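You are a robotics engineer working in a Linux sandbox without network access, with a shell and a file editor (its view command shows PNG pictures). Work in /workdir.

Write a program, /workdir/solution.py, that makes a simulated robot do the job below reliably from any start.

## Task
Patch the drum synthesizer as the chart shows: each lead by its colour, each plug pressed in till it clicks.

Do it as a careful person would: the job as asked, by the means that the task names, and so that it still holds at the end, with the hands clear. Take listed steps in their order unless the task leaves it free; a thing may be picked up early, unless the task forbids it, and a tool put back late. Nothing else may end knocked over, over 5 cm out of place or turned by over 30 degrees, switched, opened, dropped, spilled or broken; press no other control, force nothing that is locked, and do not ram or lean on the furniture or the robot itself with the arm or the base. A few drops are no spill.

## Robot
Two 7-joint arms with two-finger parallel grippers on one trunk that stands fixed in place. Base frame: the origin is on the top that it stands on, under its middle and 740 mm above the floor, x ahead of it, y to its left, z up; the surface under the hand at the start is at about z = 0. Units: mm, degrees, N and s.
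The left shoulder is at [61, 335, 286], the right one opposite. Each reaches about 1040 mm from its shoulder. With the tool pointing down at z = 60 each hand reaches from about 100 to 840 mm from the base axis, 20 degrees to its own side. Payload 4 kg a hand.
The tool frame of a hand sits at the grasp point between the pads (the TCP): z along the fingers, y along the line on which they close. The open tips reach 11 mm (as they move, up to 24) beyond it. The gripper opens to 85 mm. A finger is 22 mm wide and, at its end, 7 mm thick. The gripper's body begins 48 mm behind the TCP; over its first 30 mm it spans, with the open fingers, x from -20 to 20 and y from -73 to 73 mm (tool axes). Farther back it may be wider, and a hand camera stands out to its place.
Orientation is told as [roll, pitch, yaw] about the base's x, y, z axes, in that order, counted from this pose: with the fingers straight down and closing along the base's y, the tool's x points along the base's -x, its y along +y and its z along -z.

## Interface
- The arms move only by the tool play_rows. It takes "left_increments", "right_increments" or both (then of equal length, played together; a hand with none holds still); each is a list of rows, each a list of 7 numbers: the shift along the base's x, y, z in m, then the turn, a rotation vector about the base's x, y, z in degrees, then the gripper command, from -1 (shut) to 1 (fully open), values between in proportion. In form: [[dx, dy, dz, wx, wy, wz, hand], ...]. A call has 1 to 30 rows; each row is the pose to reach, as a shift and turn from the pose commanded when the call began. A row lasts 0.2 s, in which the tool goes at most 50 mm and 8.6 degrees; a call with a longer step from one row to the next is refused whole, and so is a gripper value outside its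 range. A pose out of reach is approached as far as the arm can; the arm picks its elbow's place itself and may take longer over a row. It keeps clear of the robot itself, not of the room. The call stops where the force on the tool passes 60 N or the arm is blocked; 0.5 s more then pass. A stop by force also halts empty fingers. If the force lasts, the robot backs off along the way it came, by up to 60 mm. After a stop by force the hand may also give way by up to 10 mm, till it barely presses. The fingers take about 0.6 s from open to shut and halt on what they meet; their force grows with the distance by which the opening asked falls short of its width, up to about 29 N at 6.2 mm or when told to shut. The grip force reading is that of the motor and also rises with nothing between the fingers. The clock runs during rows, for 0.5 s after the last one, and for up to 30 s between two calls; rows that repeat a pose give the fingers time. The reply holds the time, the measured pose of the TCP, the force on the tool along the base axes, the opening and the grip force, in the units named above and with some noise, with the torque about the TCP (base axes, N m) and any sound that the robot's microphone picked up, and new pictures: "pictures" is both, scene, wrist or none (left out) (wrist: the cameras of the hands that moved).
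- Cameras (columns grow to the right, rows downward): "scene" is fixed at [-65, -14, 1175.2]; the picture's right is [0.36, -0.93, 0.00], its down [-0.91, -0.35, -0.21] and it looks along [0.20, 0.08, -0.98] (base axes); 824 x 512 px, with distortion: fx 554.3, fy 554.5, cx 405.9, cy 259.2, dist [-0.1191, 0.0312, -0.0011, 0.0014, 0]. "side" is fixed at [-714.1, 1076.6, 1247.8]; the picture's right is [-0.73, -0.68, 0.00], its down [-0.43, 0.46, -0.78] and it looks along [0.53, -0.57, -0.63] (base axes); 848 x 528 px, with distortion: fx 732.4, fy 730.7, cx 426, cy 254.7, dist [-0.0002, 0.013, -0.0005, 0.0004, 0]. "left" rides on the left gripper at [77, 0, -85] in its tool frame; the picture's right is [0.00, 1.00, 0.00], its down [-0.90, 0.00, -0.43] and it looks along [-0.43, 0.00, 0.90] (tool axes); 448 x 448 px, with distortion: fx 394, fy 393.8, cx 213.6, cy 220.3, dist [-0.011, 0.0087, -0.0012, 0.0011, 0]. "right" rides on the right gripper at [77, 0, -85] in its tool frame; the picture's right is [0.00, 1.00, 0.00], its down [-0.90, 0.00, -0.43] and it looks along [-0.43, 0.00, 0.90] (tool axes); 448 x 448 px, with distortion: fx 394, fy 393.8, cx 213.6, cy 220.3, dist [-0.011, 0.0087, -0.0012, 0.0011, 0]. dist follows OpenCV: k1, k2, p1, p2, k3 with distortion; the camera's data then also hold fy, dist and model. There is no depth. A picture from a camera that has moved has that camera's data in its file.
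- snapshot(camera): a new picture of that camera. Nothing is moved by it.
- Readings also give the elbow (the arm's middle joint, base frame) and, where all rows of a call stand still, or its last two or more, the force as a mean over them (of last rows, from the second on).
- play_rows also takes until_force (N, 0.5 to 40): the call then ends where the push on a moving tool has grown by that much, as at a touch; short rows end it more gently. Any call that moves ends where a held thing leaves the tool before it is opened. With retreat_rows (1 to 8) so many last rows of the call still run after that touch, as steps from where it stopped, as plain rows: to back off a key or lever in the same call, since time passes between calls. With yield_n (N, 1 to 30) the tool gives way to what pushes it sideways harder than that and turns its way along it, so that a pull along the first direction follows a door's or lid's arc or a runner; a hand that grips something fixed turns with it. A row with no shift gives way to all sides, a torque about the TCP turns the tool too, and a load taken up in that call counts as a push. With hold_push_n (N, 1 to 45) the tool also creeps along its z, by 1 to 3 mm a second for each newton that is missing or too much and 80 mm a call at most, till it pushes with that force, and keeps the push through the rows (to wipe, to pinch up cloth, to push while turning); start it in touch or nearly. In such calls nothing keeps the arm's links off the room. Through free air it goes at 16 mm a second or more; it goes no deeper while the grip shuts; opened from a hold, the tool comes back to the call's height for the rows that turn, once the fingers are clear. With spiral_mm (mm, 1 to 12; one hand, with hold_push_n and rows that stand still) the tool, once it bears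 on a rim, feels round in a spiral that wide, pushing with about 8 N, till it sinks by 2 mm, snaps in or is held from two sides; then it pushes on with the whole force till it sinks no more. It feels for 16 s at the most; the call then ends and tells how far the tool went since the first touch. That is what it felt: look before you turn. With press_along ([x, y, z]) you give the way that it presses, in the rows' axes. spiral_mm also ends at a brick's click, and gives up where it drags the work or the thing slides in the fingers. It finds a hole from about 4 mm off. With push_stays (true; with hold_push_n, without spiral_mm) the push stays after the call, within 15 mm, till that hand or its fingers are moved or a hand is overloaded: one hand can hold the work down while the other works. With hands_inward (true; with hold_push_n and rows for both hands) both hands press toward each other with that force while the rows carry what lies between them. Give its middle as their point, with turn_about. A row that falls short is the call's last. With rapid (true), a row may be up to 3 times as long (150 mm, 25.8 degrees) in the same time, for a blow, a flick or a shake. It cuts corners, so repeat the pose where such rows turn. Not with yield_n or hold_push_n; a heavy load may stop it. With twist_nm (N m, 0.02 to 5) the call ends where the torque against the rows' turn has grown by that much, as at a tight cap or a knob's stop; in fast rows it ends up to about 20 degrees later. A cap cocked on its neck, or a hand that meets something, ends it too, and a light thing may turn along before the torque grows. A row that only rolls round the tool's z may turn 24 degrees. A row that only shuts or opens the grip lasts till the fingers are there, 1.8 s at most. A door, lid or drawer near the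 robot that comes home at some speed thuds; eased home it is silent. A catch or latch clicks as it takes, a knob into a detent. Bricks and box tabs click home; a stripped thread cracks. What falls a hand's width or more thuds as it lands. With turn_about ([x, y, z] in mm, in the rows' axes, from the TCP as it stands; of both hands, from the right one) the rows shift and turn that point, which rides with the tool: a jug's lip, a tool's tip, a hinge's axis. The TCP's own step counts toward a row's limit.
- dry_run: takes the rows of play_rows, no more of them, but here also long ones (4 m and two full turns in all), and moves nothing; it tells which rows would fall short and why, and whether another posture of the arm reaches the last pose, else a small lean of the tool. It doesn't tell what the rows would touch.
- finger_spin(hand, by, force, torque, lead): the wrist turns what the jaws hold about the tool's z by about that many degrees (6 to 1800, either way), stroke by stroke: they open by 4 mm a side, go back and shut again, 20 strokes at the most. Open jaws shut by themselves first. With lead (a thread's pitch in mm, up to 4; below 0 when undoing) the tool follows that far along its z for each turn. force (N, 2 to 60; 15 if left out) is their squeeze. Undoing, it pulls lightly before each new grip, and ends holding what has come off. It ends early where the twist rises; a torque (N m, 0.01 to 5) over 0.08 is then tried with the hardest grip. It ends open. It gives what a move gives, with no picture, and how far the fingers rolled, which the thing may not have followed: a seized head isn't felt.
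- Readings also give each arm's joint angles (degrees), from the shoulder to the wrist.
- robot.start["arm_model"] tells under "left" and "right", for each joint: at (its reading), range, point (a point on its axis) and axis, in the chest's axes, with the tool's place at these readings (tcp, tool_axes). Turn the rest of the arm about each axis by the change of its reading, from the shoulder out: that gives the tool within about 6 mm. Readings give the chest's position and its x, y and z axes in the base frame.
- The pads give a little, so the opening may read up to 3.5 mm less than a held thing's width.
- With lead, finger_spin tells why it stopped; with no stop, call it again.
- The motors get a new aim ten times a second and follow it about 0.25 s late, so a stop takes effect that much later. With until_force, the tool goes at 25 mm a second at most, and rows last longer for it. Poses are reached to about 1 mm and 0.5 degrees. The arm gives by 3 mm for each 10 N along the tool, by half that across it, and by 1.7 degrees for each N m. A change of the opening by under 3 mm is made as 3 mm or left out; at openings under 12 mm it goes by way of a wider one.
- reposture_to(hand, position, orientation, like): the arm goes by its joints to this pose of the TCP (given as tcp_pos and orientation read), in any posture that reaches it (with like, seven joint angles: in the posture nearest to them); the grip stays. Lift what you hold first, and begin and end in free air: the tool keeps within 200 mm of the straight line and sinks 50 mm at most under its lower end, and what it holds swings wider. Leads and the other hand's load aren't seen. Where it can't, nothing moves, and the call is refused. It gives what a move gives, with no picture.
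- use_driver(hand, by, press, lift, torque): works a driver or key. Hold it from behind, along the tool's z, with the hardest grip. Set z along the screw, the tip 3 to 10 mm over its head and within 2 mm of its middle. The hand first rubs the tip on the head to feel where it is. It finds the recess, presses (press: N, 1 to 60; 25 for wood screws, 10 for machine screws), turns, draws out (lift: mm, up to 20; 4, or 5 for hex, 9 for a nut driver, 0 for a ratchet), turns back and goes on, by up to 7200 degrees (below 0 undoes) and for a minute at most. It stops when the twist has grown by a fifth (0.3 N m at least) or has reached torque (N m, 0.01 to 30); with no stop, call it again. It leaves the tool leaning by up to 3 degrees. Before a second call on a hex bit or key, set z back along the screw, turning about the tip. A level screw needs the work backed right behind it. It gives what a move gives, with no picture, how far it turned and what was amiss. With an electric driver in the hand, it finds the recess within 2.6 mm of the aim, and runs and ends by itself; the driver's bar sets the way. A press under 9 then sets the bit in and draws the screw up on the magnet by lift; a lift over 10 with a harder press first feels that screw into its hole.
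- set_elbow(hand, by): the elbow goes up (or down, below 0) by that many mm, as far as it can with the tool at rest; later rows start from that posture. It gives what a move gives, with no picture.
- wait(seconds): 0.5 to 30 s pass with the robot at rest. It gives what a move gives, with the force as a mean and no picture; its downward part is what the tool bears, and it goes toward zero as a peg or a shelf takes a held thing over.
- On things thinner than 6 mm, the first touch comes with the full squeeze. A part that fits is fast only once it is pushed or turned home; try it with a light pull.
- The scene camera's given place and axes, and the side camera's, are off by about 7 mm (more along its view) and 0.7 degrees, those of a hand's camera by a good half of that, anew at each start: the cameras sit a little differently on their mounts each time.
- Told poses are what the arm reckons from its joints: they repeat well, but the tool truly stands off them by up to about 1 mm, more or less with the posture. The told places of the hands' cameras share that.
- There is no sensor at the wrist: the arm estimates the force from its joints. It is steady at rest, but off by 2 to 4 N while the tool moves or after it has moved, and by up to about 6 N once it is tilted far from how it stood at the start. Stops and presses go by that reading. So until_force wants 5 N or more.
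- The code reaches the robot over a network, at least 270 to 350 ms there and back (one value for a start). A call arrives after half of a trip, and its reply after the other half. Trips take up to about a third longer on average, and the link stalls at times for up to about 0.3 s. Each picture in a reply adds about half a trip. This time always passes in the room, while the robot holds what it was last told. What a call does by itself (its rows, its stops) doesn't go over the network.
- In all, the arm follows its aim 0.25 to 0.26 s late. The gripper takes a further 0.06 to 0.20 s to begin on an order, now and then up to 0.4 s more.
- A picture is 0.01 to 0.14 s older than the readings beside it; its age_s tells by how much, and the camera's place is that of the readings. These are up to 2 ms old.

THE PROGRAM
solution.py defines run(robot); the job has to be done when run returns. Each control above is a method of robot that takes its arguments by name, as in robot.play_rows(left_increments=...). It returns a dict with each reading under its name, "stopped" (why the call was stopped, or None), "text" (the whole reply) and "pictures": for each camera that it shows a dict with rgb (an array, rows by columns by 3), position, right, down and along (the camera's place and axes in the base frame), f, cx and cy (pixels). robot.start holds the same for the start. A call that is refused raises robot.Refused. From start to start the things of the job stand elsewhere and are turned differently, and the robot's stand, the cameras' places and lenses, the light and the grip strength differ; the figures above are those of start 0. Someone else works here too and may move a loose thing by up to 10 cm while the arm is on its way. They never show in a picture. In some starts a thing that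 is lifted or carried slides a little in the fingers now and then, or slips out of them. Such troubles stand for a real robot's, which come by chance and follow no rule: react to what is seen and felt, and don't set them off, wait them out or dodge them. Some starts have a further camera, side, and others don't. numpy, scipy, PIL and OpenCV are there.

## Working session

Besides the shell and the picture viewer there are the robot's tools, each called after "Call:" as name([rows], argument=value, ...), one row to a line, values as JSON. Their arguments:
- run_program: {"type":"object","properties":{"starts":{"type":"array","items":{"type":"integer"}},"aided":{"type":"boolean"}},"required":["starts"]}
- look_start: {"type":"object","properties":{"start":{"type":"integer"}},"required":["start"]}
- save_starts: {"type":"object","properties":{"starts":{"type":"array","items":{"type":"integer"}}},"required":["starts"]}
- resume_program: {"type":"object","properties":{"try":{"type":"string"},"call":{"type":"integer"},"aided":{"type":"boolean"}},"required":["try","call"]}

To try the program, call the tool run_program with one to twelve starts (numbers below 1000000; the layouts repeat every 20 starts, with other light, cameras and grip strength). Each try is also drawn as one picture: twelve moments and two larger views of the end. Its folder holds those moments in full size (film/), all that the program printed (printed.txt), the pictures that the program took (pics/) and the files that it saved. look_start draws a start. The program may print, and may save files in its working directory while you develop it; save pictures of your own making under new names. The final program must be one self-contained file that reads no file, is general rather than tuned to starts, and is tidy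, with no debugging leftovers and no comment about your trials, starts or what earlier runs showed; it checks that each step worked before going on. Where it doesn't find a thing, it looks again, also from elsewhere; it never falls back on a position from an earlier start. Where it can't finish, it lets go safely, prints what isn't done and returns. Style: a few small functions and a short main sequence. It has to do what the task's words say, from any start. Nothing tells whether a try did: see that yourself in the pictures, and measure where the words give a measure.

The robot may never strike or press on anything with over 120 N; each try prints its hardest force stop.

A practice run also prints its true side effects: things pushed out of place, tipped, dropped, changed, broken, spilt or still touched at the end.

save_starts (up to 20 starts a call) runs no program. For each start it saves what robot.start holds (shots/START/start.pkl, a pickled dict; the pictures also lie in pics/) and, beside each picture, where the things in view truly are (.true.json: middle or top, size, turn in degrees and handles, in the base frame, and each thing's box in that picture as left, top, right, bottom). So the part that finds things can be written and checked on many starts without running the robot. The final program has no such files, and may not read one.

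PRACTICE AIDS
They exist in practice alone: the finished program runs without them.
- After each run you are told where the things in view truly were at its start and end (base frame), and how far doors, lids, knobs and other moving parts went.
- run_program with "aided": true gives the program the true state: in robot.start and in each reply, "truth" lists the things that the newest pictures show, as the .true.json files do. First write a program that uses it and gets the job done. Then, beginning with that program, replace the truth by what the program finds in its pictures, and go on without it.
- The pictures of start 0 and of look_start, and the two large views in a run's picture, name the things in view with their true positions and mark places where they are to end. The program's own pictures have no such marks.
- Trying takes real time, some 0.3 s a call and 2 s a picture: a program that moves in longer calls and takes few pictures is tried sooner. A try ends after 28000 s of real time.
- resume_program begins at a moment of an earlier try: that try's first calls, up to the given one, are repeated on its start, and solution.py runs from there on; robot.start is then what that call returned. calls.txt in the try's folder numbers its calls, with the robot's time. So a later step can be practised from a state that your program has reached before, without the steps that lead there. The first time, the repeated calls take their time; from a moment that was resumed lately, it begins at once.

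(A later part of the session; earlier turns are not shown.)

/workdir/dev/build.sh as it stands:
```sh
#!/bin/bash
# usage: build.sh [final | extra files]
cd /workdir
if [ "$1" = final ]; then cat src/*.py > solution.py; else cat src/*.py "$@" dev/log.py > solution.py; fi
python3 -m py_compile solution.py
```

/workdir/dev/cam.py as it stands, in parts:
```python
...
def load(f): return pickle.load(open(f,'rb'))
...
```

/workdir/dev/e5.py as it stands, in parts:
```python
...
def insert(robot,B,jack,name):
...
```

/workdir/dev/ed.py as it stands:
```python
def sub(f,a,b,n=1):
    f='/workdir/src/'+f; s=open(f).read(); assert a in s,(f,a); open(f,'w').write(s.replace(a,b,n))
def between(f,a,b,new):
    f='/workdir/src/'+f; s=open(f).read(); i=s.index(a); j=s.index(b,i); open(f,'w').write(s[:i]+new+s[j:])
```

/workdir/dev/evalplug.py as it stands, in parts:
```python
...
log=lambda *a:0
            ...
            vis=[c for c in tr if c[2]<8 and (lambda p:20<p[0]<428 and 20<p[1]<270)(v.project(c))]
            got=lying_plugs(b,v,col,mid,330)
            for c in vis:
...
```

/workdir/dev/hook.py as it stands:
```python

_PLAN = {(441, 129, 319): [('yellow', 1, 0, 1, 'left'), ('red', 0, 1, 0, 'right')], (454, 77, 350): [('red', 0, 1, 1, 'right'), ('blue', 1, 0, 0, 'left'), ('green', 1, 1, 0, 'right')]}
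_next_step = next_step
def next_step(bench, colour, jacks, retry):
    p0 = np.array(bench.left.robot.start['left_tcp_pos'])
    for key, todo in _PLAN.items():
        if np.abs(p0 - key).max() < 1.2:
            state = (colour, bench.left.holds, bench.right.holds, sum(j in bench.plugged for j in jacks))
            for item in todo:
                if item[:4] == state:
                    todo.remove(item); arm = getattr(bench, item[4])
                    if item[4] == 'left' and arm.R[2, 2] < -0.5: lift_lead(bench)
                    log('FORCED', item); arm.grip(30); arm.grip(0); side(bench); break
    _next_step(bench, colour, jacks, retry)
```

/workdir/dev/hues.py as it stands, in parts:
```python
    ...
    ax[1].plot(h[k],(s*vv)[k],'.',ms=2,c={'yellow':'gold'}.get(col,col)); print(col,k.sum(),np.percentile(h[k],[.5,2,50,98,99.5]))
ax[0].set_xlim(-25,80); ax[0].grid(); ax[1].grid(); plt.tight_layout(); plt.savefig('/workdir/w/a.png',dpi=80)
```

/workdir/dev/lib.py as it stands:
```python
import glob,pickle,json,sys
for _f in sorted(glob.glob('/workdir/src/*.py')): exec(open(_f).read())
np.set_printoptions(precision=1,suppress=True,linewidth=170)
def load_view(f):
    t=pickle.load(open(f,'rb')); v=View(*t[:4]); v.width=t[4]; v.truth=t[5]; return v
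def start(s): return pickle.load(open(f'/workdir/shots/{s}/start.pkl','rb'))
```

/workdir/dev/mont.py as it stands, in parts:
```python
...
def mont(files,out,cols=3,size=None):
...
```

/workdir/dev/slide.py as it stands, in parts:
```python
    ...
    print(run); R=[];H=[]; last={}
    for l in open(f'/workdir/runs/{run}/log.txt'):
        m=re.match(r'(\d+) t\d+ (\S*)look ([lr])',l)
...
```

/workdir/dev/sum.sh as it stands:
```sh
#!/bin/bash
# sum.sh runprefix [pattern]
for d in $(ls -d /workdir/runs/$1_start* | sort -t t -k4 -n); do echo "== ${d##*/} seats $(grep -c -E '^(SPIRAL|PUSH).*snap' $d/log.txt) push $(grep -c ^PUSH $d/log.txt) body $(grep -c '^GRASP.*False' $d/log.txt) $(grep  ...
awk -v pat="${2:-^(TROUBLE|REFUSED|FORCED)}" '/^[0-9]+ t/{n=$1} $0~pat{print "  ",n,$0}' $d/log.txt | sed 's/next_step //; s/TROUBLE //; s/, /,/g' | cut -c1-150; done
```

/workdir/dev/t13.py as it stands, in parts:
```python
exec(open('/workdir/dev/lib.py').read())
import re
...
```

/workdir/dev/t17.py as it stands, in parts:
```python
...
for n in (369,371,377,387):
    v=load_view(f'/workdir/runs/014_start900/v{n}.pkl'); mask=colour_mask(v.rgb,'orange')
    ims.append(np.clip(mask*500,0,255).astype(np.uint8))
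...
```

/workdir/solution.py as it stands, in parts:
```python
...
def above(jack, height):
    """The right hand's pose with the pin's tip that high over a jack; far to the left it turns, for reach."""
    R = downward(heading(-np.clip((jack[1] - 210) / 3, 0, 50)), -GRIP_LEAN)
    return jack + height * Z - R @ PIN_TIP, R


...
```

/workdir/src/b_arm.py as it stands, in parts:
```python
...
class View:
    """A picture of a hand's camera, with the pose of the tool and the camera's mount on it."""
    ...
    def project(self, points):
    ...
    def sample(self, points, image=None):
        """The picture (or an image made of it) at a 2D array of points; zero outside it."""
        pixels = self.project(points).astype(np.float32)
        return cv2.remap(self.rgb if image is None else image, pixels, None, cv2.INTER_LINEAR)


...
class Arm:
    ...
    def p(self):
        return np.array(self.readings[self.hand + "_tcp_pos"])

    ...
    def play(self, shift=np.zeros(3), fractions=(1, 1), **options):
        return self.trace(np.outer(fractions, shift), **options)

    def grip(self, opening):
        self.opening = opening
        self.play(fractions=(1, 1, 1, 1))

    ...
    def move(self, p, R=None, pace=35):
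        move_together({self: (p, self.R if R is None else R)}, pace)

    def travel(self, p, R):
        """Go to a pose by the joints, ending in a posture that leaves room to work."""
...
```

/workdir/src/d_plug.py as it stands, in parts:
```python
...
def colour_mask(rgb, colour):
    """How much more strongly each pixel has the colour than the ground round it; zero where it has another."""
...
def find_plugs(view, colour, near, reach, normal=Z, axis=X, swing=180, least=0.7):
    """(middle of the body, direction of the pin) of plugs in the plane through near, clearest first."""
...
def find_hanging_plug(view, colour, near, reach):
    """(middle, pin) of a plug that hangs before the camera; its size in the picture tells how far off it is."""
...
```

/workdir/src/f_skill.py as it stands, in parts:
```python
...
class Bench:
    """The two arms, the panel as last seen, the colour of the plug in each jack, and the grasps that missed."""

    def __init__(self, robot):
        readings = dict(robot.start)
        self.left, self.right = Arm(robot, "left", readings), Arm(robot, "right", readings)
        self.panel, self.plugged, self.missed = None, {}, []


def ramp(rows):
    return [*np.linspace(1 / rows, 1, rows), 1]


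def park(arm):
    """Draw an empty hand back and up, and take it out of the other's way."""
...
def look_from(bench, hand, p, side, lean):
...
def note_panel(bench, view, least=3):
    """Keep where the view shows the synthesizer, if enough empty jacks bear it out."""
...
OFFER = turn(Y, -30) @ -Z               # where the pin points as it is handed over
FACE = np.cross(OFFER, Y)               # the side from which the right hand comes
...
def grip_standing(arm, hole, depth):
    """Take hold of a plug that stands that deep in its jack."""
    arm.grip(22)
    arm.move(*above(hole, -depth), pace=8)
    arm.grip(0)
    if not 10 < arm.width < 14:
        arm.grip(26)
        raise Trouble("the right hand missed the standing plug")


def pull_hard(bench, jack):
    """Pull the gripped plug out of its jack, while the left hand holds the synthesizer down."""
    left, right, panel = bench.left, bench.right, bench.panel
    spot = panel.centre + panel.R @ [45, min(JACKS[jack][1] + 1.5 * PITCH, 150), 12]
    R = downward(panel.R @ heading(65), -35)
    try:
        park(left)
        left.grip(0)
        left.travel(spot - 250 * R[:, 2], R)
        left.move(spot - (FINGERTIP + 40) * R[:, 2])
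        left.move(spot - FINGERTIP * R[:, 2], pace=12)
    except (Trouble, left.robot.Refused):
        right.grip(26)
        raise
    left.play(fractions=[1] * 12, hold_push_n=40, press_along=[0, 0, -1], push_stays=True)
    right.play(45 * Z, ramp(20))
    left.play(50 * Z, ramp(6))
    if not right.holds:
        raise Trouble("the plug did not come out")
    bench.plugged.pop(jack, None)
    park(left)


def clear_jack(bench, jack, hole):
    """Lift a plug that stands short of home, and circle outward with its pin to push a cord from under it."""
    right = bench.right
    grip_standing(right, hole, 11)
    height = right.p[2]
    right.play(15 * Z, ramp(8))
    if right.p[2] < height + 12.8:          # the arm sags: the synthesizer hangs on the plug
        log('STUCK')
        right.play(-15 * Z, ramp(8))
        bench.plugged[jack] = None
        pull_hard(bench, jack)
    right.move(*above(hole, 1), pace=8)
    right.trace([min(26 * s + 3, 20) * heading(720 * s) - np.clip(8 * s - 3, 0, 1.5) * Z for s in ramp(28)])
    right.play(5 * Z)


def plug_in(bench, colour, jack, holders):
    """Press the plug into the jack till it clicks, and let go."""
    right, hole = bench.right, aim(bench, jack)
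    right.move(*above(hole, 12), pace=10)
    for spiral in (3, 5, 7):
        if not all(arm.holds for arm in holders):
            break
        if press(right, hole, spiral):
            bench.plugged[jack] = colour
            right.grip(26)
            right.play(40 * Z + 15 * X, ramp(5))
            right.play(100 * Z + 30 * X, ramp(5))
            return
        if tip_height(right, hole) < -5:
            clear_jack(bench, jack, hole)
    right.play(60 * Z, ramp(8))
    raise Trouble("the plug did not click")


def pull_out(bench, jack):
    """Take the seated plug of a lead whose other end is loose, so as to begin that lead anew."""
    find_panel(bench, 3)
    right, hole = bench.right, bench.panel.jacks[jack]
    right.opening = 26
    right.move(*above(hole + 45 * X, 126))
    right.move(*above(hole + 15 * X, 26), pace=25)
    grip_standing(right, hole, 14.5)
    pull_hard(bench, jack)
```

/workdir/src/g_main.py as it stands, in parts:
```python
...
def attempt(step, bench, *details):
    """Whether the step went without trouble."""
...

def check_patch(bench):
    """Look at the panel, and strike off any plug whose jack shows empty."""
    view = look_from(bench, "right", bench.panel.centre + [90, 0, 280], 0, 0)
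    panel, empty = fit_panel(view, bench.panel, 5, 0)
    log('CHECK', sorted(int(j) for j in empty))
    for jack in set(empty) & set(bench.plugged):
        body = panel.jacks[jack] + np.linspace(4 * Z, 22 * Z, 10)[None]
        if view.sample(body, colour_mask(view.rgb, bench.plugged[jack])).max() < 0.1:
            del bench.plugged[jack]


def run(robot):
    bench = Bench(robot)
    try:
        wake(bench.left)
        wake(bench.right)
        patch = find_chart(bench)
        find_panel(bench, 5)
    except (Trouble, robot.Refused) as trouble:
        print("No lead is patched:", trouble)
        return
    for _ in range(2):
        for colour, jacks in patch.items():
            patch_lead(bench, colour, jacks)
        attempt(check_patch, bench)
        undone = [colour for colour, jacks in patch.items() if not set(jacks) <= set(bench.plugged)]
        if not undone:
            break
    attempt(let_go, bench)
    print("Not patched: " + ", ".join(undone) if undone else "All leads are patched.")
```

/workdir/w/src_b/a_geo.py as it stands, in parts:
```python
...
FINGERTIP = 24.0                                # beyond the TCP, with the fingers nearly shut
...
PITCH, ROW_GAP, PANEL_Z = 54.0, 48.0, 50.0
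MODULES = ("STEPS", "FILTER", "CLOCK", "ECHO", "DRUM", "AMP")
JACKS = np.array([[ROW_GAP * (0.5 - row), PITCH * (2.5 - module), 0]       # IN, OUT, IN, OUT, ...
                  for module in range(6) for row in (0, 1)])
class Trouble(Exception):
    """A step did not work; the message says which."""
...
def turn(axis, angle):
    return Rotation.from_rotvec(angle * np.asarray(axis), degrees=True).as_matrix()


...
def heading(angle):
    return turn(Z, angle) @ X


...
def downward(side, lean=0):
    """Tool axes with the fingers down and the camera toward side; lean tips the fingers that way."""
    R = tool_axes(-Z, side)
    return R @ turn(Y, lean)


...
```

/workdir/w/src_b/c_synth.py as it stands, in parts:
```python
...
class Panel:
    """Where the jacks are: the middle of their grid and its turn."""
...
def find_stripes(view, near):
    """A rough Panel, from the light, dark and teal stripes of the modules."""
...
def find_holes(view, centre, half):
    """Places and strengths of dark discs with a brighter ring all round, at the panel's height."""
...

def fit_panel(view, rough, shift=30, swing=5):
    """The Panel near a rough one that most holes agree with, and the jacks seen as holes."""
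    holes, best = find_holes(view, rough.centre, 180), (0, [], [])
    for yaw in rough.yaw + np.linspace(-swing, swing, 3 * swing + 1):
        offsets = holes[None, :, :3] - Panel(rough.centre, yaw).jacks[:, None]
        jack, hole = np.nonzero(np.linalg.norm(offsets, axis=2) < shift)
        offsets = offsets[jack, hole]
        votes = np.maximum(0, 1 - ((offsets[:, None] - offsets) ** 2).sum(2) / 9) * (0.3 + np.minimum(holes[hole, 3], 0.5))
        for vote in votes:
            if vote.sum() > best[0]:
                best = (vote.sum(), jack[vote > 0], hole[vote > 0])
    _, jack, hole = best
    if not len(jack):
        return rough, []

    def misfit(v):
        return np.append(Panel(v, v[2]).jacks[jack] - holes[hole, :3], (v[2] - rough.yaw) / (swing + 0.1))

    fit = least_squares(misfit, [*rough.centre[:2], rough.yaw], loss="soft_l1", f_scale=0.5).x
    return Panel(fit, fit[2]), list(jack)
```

```bash
cd /workdir && python3 - <<'E'
exec(open('/workdir/dev/ed.py').read())
between('f_skill.py','def pull_hard(','def clear_jack(','''def pull_hard(bench, jack, hole, depth):
    """Pull a plug out of its jack with the right hand, while the left holds the synthesizer down."""
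    left, right, panel = bench.left, bench.right, bench.panel
    spot = panel.centre + panel.R @ [45, min(JACKS[jack][1] + 1.5 * PITCH, 150), 12]
    R = downward(panel.R @ heading(65), -35)
    right.grip(22)
    park(left)
    left.grip(0)
    left.travel(spot - 250 * R[:, 2], R)
    left.move(spot - (FINGERTIP + 40) * R[:, 2])
    left.move(spot - FINGERTIP * R[:, 2], pace=12)
    grip_standing(right, hole, depth)
    left.play(fractions=[1] * 12, hold_push_n=40, press_along=[0, 0, -1], push_stays=True)
    right.play(45 * Z, ramp(20))
    left.play(50 * Z, ramp(6))
    if not right.holds:
        raise Trouble("the plug did not come out")
    del bench.plugged[jack]
    park(left)


''')
sub('f_skill.py','''    """Take hold of a plug that stands that deep in its jack."""
    arm.grip(22)
''','''    """Shut the open hand on a plug that stands that deep in its jack."""
''')
sub('f_skill.py','''    grip_standing(right, hole, 11)
    height''','''    right.grip(22)
    grip_standing(right, hole, 11)
    height''')
sub('f_skill.py','''        bench.plugged[jack] = None
        pull_hard(bench, jack)''','''        bench.plugged[jack] = False
        pull_hard(bench, jack, hole, 11)''')
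sub('f_skill.py','''    grip_standing(right, hole, 14.5)
    pull_hard(bench, jack)''','''    pull_hard(bench, jack, hole, 14.5)''')
sub('f_skill.py','def plug_in(bench, colour, jack, holders)','def plug_in(bench, jack, holders)')
sub('f_skill.py','bench.plugged[jack] = colour','bench.plugged[jack] = True')
sub('f_skill.py','''the panel as last seen, the colour of the plug in each jack, and the grasps that missed."""''','''the panel as last seen, {filled jack: whether its plug clicked}, and the grasps that missed."""''')
sub('g_main.py','plug_in(bench, colour, jack,','plug_in(bench, jack,',2)
between('g_main.py','def check_patch(','def run(','''def check_patch(bench, patch):
    """Look at the panel, and strike off any plug whose jack shows empty."""
    view = look_from(bench, "right", bench.panel.centre + [90, 0, 280], 0, 0)
    panel, empty = fit_panel(view, bench.panel, 5, 0)
    log('CHECK', sorted(int(j) for j in empty))
    for colour, jacks in patch.items():
        for jack in set(jacks) & set(empty):
            body = panel.jacks[jack] + np.linspace(4 * Z, 22 * Z, 10)[None]
            if view.sample(body, colour_mask(view.rgb, colour)).max() < 0.1:
                bench.plugged.pop(jack, None)


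''')
sub('g_main.py','attempt(check_patch, bench)','attempt(check_patch, bench, patch)')
sub('g_main.py','if not set(jacks) <= set(bench.plugged)]','if not all(map(bench.plugged.get, jacks))]')
sub('a_geo.py','''MODULES = ("STEPS", "FILTER", "CLOCK", "ECHO", "DRUM", "AMP")
''','')
E
sed -i 's/colour, 330)/colour, 330, 0.7)/; s/col,mid,330)/col,mid,330,0.7)/' dev/evalplug.py
cat > dev/t18.py <<'E'
# regression of hanging/offered plug detection with the new mask vs the old source
import sys,glob,pickle,re
for _f in sorted(glob.glob(f'/workdir/{sys.argv[1]}/*.py')): exec(open(_f).read())
np.set_printoptions(precision=1,suppress=True,linewidth=170)
def load_view(f):
    t=pickle.load(open(f,'rb')); v=View(*t[:4]); v.width=t[4]; v.truth=t[5]; return v
H={0:[],1:[]};O=[];miss=0
for run in sorted(glob.glob('/workdir/runs/014_start*'))[::2]:
    lines=open(run+'/log.txt').read().split('\n')
    for l in lines:
        m=re.match(r'(\d+) t\d+ (catch_other_end|hand_over)/_logged_look',l)
        if not m: continue
        v=load_view(run+'/v%03d.pkl'%int(m[1]))
        pl=[(t['name'].split()[0],np.array(t['centre'])) for t in v.truth if 'patch plug' in t['name'] and t['centre'][2]>110]
        if not pl: continue
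        col,c=min(pl,key=lambda x:np.linalg.norm(x[1]-v.tcp-60*v.R[:,2]))
        if m[2]=='hand_over':
            s=find_plugs(v,col,c-2*OFFER,22,FACE,OFFER,50,least=0.5)
            if s: O.append(s[0][0]+2*s[0][1]-c)
            else: miss+=1
        else:
            far=int(v.width>40)
            try: mm,p=find_hanging_plug(v,col,c+[3,5,0],25); H[far].append(mm+2*p-c)
            except Trouble: miss+=1
print('miss',miss)
for k,a in (('offer',O),('near',H[0]),('far',H[1])): a=np.array(a); print(k,len(a),'mean',a.mean(0),'sd',a.std(0),'max',np.abs(a).max(0))
E
(timeout 560 python3 dev/t18.py src_014 > w/e0.txt 2>&1 &  timeout 560 python3 dev/t18.py src > w/e1.txt 2>&1; wait); cat w/e0.txt w/e1.txt
```

```text
miss 0
offer 62 mean [ 0.2  0.2 -0.4] sd [0.3 0.4 0.5] max [1.  1.2 1.7]
near 64 mean [ 0.4 -0.1  0. ] sd [1.5 4.  1.8] max [ 5.9 14.   4.7]
far 64 mean [ 0.9 -1.6 -0. ] sd [2.3 5.4 1.7] max [10.  12.6  4.2]
miss 0
offer 62 mean [ 0.2  0.2 -0.4] sd [0.3 0.5 0.6] max [1.  1.1 1.8]
near 64 mean [0.4 0.2 0.2] sd [1.5 3.9 1.7] max [ 6.2 14.8  3.9]
far 64 mean [0.8 0.5 0.6] sd [2.1 4.9 1.5] max [ 9.9 10.7  3.8]
```

```bash
cd /workdir && cat > dev/t19.py <<'E'
import glob,re,numpy as np,collections
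by=collections.defaultdict(list)
for run in sorted(glob.glob('/workdir/runs/01[34]_start*')):
    for l in open(run+'/log.txt'):
        if l.startswith('PANEL'):
            a=[float(x) for x in re.findall(r'-?\d+\.?\d*',l)]
            by[min(int(a[0]),5)].append((np.hypot(a[1],a[2]),abs(a[4]),run[-9:]))
for k in sorted(by): print(k,len(by[k]),[(round(float(d),1),round(y,1),r) for d,y,r in by[k] if d>2 or y>1])
A=[]
for run in sorted(glob.glob('/workdir/runs/014_start*')):
    for l in open(run+'/log.txt'):
        if l.startswith('AIM'): a=[float(x) for x in re.findall(r'-?\d+\.?\d*',l)]; A.append(a)
A=np.array(A); print(collections.Counter(A[:,4]), (A[:,1]!=0).sum(), np.abs(A[:,5:7]).max(0))
E
python3 dev/t19.py
```

```text
1 1 [(179.1, 25.7, '_start312')]
2 3 []
3 35 [(15.9, 0.1, '13_start9'), (15.5, 0.5, '13_start9'), (15.3, 0.4, '_start900')]
4 29 [(15.1, 0.5, '13_start9'), (14.9, 0.5, '_start900')]
5 157 [(2.6, 0.1, '13_start6'), (2.1, 0.0, '13_start6'), (15.8, 0.0, '13_start9'), (2.1, 0.1, 'start1001'), (12.6, 3.7, '_start312')]
Counter({np.float64(3.0): 35, np.float64(2.0): 24, np.float64(4.0): 18, np.float64(5.0): 17, np.float64(1.0): 16, np.float64(6.0): 8, np.float64(7.0): 7}) 0 [2.7 0.9]
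```

```bash
cd /workdir && cat > dev/t20.py <<'E'
exec(open('/workdir/dev/lib.py').read())
import re
sys.path.insert(0,'/workdir/dev'); from mont import mont
log=lambda *a:0
class B: pass
ims=[]
for run in ('013_start9','014_start900'):
    b=B(); b.panel=None; note_panel(b,load_view(f'/workdir/runs/{run}/v015.pkl'),5); true=b.panel
    n=None; prev=0
    for l in open(f'/workdir/runs/{run}/log.txt'):
        m=re.match(r'(\d+) t',l)
        if m: n=int(m[1])
        if l.startswith('PANEL'):
            a=[float(x) for x in re.findall(r'-?\d+\.?\d*',l)]
            if np.hypot(a[1],a[2])>10:
                v=load_view(f'/workdir/runs/{run}/v{n:03d}.pkl'); rough=find_stripes(v,v.tcp-70*X); p,seen=fit_panel(v,rough)
                print(run,n,l.strip(),'rough',rough.centre-true.centre,rough.yaw-true.yaw,'fit',p.centre-true.centre)
                if np.linalg.norm(p.centre-true.centre)<5: continue
                im=cv2.resize(v.rgb[:300,:,::-1],None,fx=2,fy=2,interpolation=cv2.INTER_CUBIC)
                for h in find_holes(v,rough.centre,180):
                    x,y=(2*v.project(h[:3])).astype(int); cv2.circle(im,(x,y),12,(255,0,255),1); cv2.putText(im,'%.2f'%h[3],(x+12,y),0,.4,(255,0,255))
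                ims.append(im)
mont(ims[:4],'/workdir/w/a.png',2)
E
python3 dev/t20.py
```

```text
013_start9 356 PANEL 8 [-14.9, 5.4, 0.0] -0.04 rough [-0.5 -0.7  0. ] 0.21918966703083154 fit [-14.4   5.1   0. ]
013_start9 367 PANEL 3 [15.2, -4.8, 0.0] 0.1 rough [0.7 0.6 0. ] 0.21918966703083154 fit [0.6 0.5 0. ]
013_start9 448 PANEL 4 [-14.3, 5.0, 0.0] -0.52 rough [2.2 0.3 0. ] 0.21918966703083154 fit [-14.3   5.2   0. ]
013_start9 459 PANEL 3 [14.6, -5.1, 0.0] 0.47 rough [-1.1 -0.3  0. ] 0.21918966703083154 fit [0.3 0.1 0. ]
014_start900 501 PANEL 4 [-14.5, 3.5, 0.0] -0.46 rough [2.5 1.2 0. ] -1.3326625181743221 fit [-14.6   3.9   0. ]
014_start900 512 PANEL 3 [14.7, -4.2, 0.0] 0.43 rough [-0.3  0.3  0. ] -1.3326625181743221 fit [ 0.  -0.3  0. ]
```

View /workdir/w/a.png

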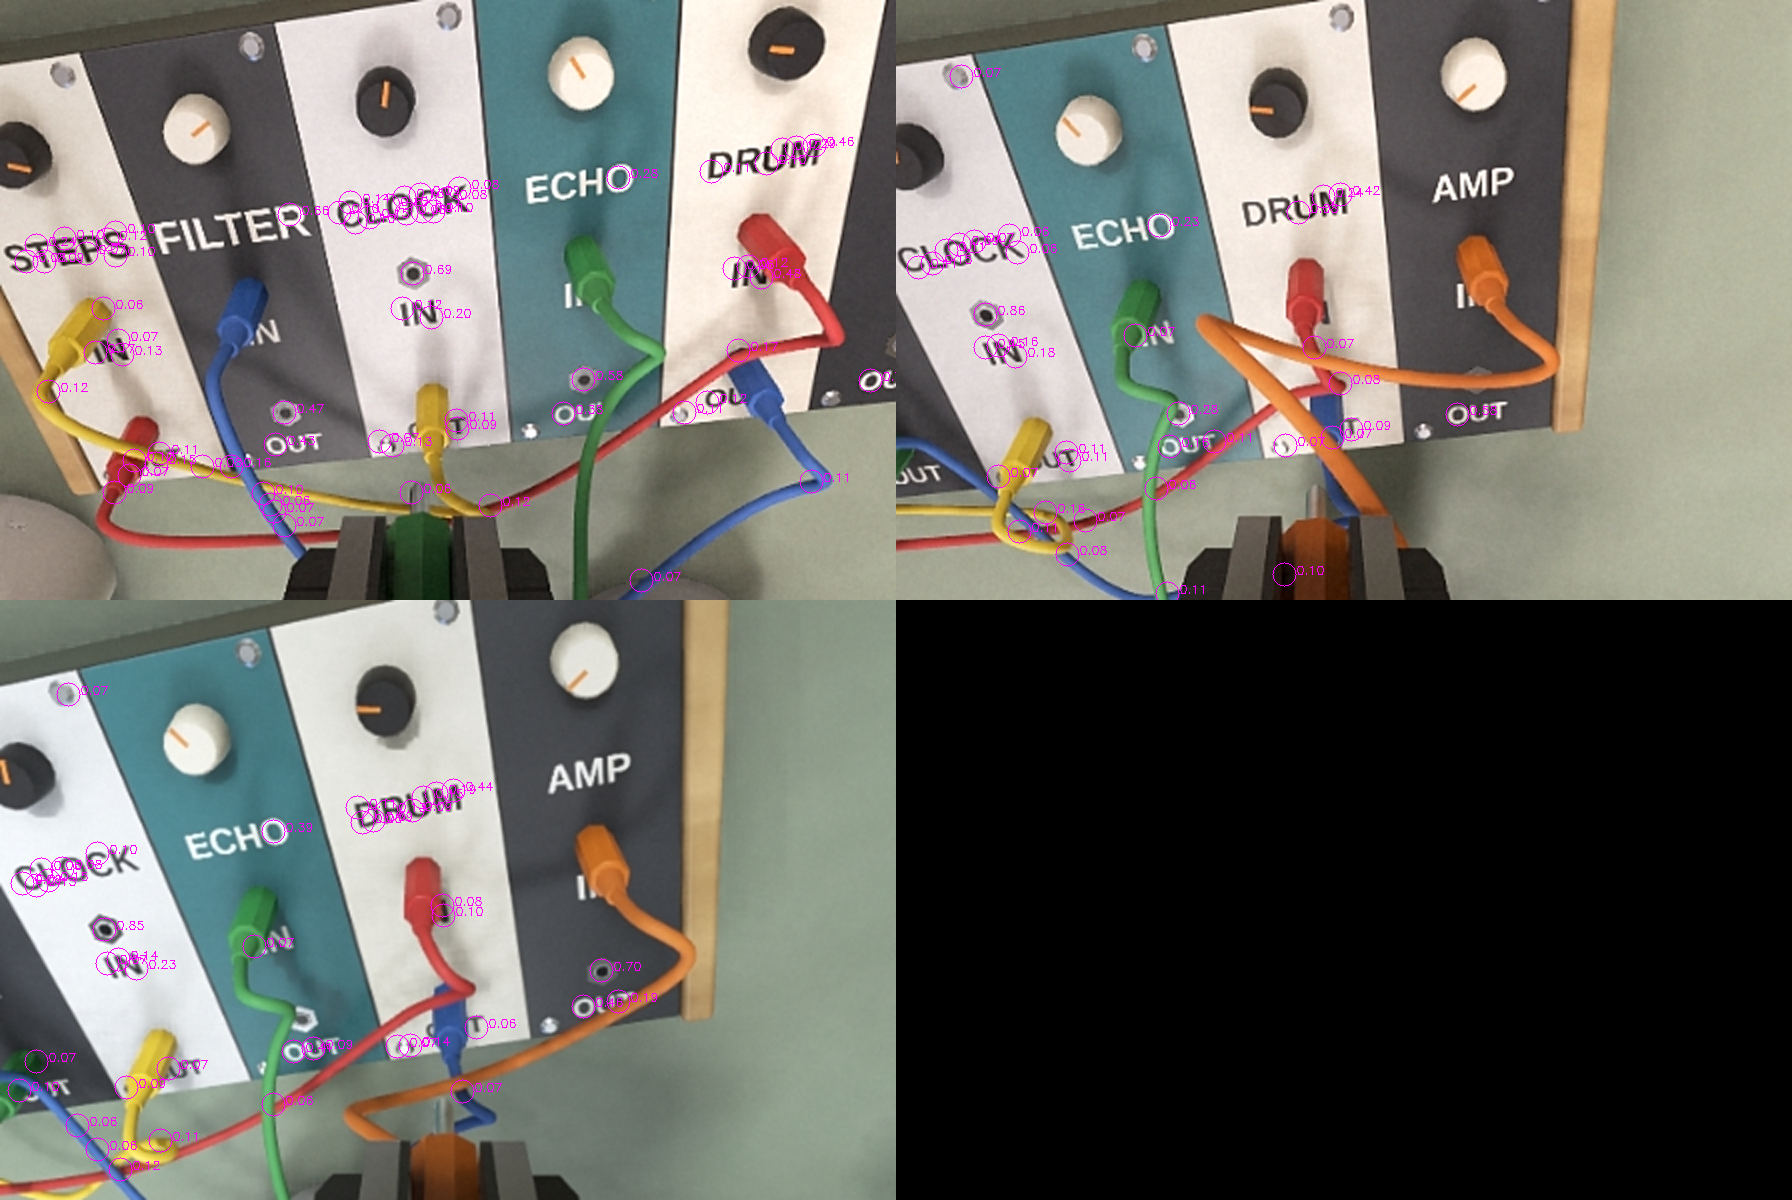

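```bash
cd /workdir && cat > dev/t21.py <<'E'
exec(open('/workdir/dev/lib.py').read())
import re
log=lambda *a:0
class B: pass
half=int(sys.argv[1]); rows=[]
for run in sorted(glob.glob('/workdir/runs/01[34]_start*'))[half::2]:
    if 'start312' in run: continue
    lines=open(run+'/log.txt').read().split('\n')
    pn=[int(l.split()[0]) for l in lines if re.match(r'\d+ t\d+ look_from/_logged_look/look r',l)]
    if not pn: continue
    b=B(); b.panel=None; note_panel(b,load_view(run+'/v%03d.pkl'%pn[0]),5); true=b.panel
    ns=pn[:1]+[int(l.split()[0]) for l in lines if re.match(r'\d+ t\d+ (bring_over|carry_second)/_logged_look',l)]+pn[-1:]
    for n in ns:
        v=load_view(run+'/v%03d.pkl'%n); rough=find_stripes(v,v.tcp-70*X)
        rows.append((run[-10:],n,true.centre,true.yaw,rough.centre,rough.yaw,find_holes(v,rough.centre,180)))
pickle.dump(rows,open(f'/workdir/w/rough{half}.pkl','wb'))
E
(timeout 570 python3 dev/t21.py 0 & timeout 570 python3 dev/t21.py 1; wait); python3 - <<'E'
exec(open('/workdir/dev/lib.py').read())
rows=sum((pickle.load(open(f'/workdir/w/rough{h}.pkl','rb')) for h in (0,1)),[])
E=np.array([[*((r[4]-r[2])@turn(Z,r[3]))[:2],r[5]-r[3]] for r in rows]); print(len(E),E.mean(0),E.std(0),np.abs(E).max(0)); print(np.sort(np.hypot(E[:,0],E[:,1]))[-12:])
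E
```

```text
236 [ 1.3 -0.3  0.2] [3.9 0.9 0.8] [21.1  3.3  2.1]
[ 8.2  9.1  9.2 10.1 10.4 10.7 11.  11.4 11.5 13.5 14.5 21.1]
```

```bash
cd /workdir && python3 - <<'E'
exec(open('/workdir/dev/ed.py').read())
between('c_synth.py','def fit_panel(','    _, jack, hole = best','''def fit_panel(view, rough, slack=(30, 6), swing=5):
    """The Panel within slack (along and across the stripes) that most holes agree with, and the jacks seen as holes."""
    holes, best = find_holes(view, rough.centre, 180), (0, [], [])
    for yaw in rough.yaw + np.linspace(-swing, swing, 3 * swing + 1):
        offsets = (holes[None, :, :3] - Panel(rough.centre, yaw).jacks[:, None]) @ rough.R[:, :2]
        likely = 1 - ((offsets / slack) ** 2).sum(2)
        jack, hole = np.nonzero(likely > 0)
        offsets, weights = offsets[jack, hole], likely[jack, hole] * (0.1 + np.minimum(holes[hole, 3], 0.6))
        for vote in np.maximum(0, 1 - ((offsets[:, None] - offsets) ** 2).sum(2) / 9) * weights:
            if vote.sum() > best[0]:
                best = (vote.sum(), jack[vote > 0], hole[vote > 0])
''')
sub('f_skill.py','bench.panel, 5, 0)','bench.panel, (5, 5), 0)')
sub('g_main.py','bench.panel, 5, 0)','bench.panel, (5, 5), 0)')
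E
python3 - <<'E'
exec(open('/workdir/dev/lib.py').read())
import collections
rows=sum((pickle.load(open(f'/workdir/w/rough{h}.pkl','rb')) for h in (0,1)),[])
cnt=collections.Counter()
for r in rows:
    find_holes=lambda *a:r[6]
    p,seen=fit_panel(None,Panel(r[4],r[5])); true=Panel(r[2],r[3]); e=np.linalg.norm(p.jacks-true.jacks,axis=1).max(); cnt[min(len(seen),6)]+=1
    if e>2.6 or (r[1]<20 and len(seen)<9): print(r[0],r[1],len(seen),p.centre-true.centre,round(p.yaw-true.yaw,1),round(e,1))
print(cnt)
E
```

```text
4_start718 450 4 [33.1 13.5  0. ] -0.3 36.5
Counter({6: 155, 3: 31, 4: 26, 2: 18, 5: 6})
```

```bash
cd /workdir && cat > dev/mkhook2.py <<'E'
import pickle
plan={2:{1:'silent',9:'silent'},3:{5:'light',3:'light',7:'light',10:'silent'},4:{8:(4.5,0),2:(0,4.5),6:(-5,5),0:(-4.5,0)}}
P={tuple(round(x) for x in pickle.load(open(f'/workdir/shots/{s}/start.pkl','rb'))['left_tcp_pos']):v for s,v in plan.items()}
open('/workdir/dev/hook.py','w').write('''
_PLAN = %r
_aim, _press, _mode = aim, press, [None]
def aim(bench, jack):
    hole = _aim(bench, jack); _mode[0] = None
    p0 = np.array(bench.left.robot.start['left_tcp_pos'])
    for key, todo in _PLAN.items():
        if np.abs(p0 - key).max() < 1.2 and jack in todo:
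            _mode[0] = todo.pop(jack); log('FORCED', jack, _mode[0])
            if isinstance(_mode[0], tuple): hole = hole + [*_mode[0], 0]
    return hole
def press(arm, hole, spiral):
    mode, _mode[0] = _mode[0], None
    if mode == 'light':
        arm.move(*above(hole, 4), pace=4); arm.play(-14 * Z, ramp(8), until_force=8); return False
    return _press(arm, hole, spiral) and mode != 'silent'
'''%P)
E
python3 dev/mkhook2.py && dev/build.sh dev/hook.py && sed -i 's/\^(TROUBLE|REFUSED|FORCED)/^(TROUBLE|REFUSED|FORCED|STUCK|PUSH.*None)/; s/ body \$(grep -c [^)]*)//' dev/sum.sh && dev/sum.sh 016; python3 -m pyflakes solution.py 2>&1 | head
```

```text
== 016_start312 seats 1 push 0  
python3.13: No module named pyflakes
```

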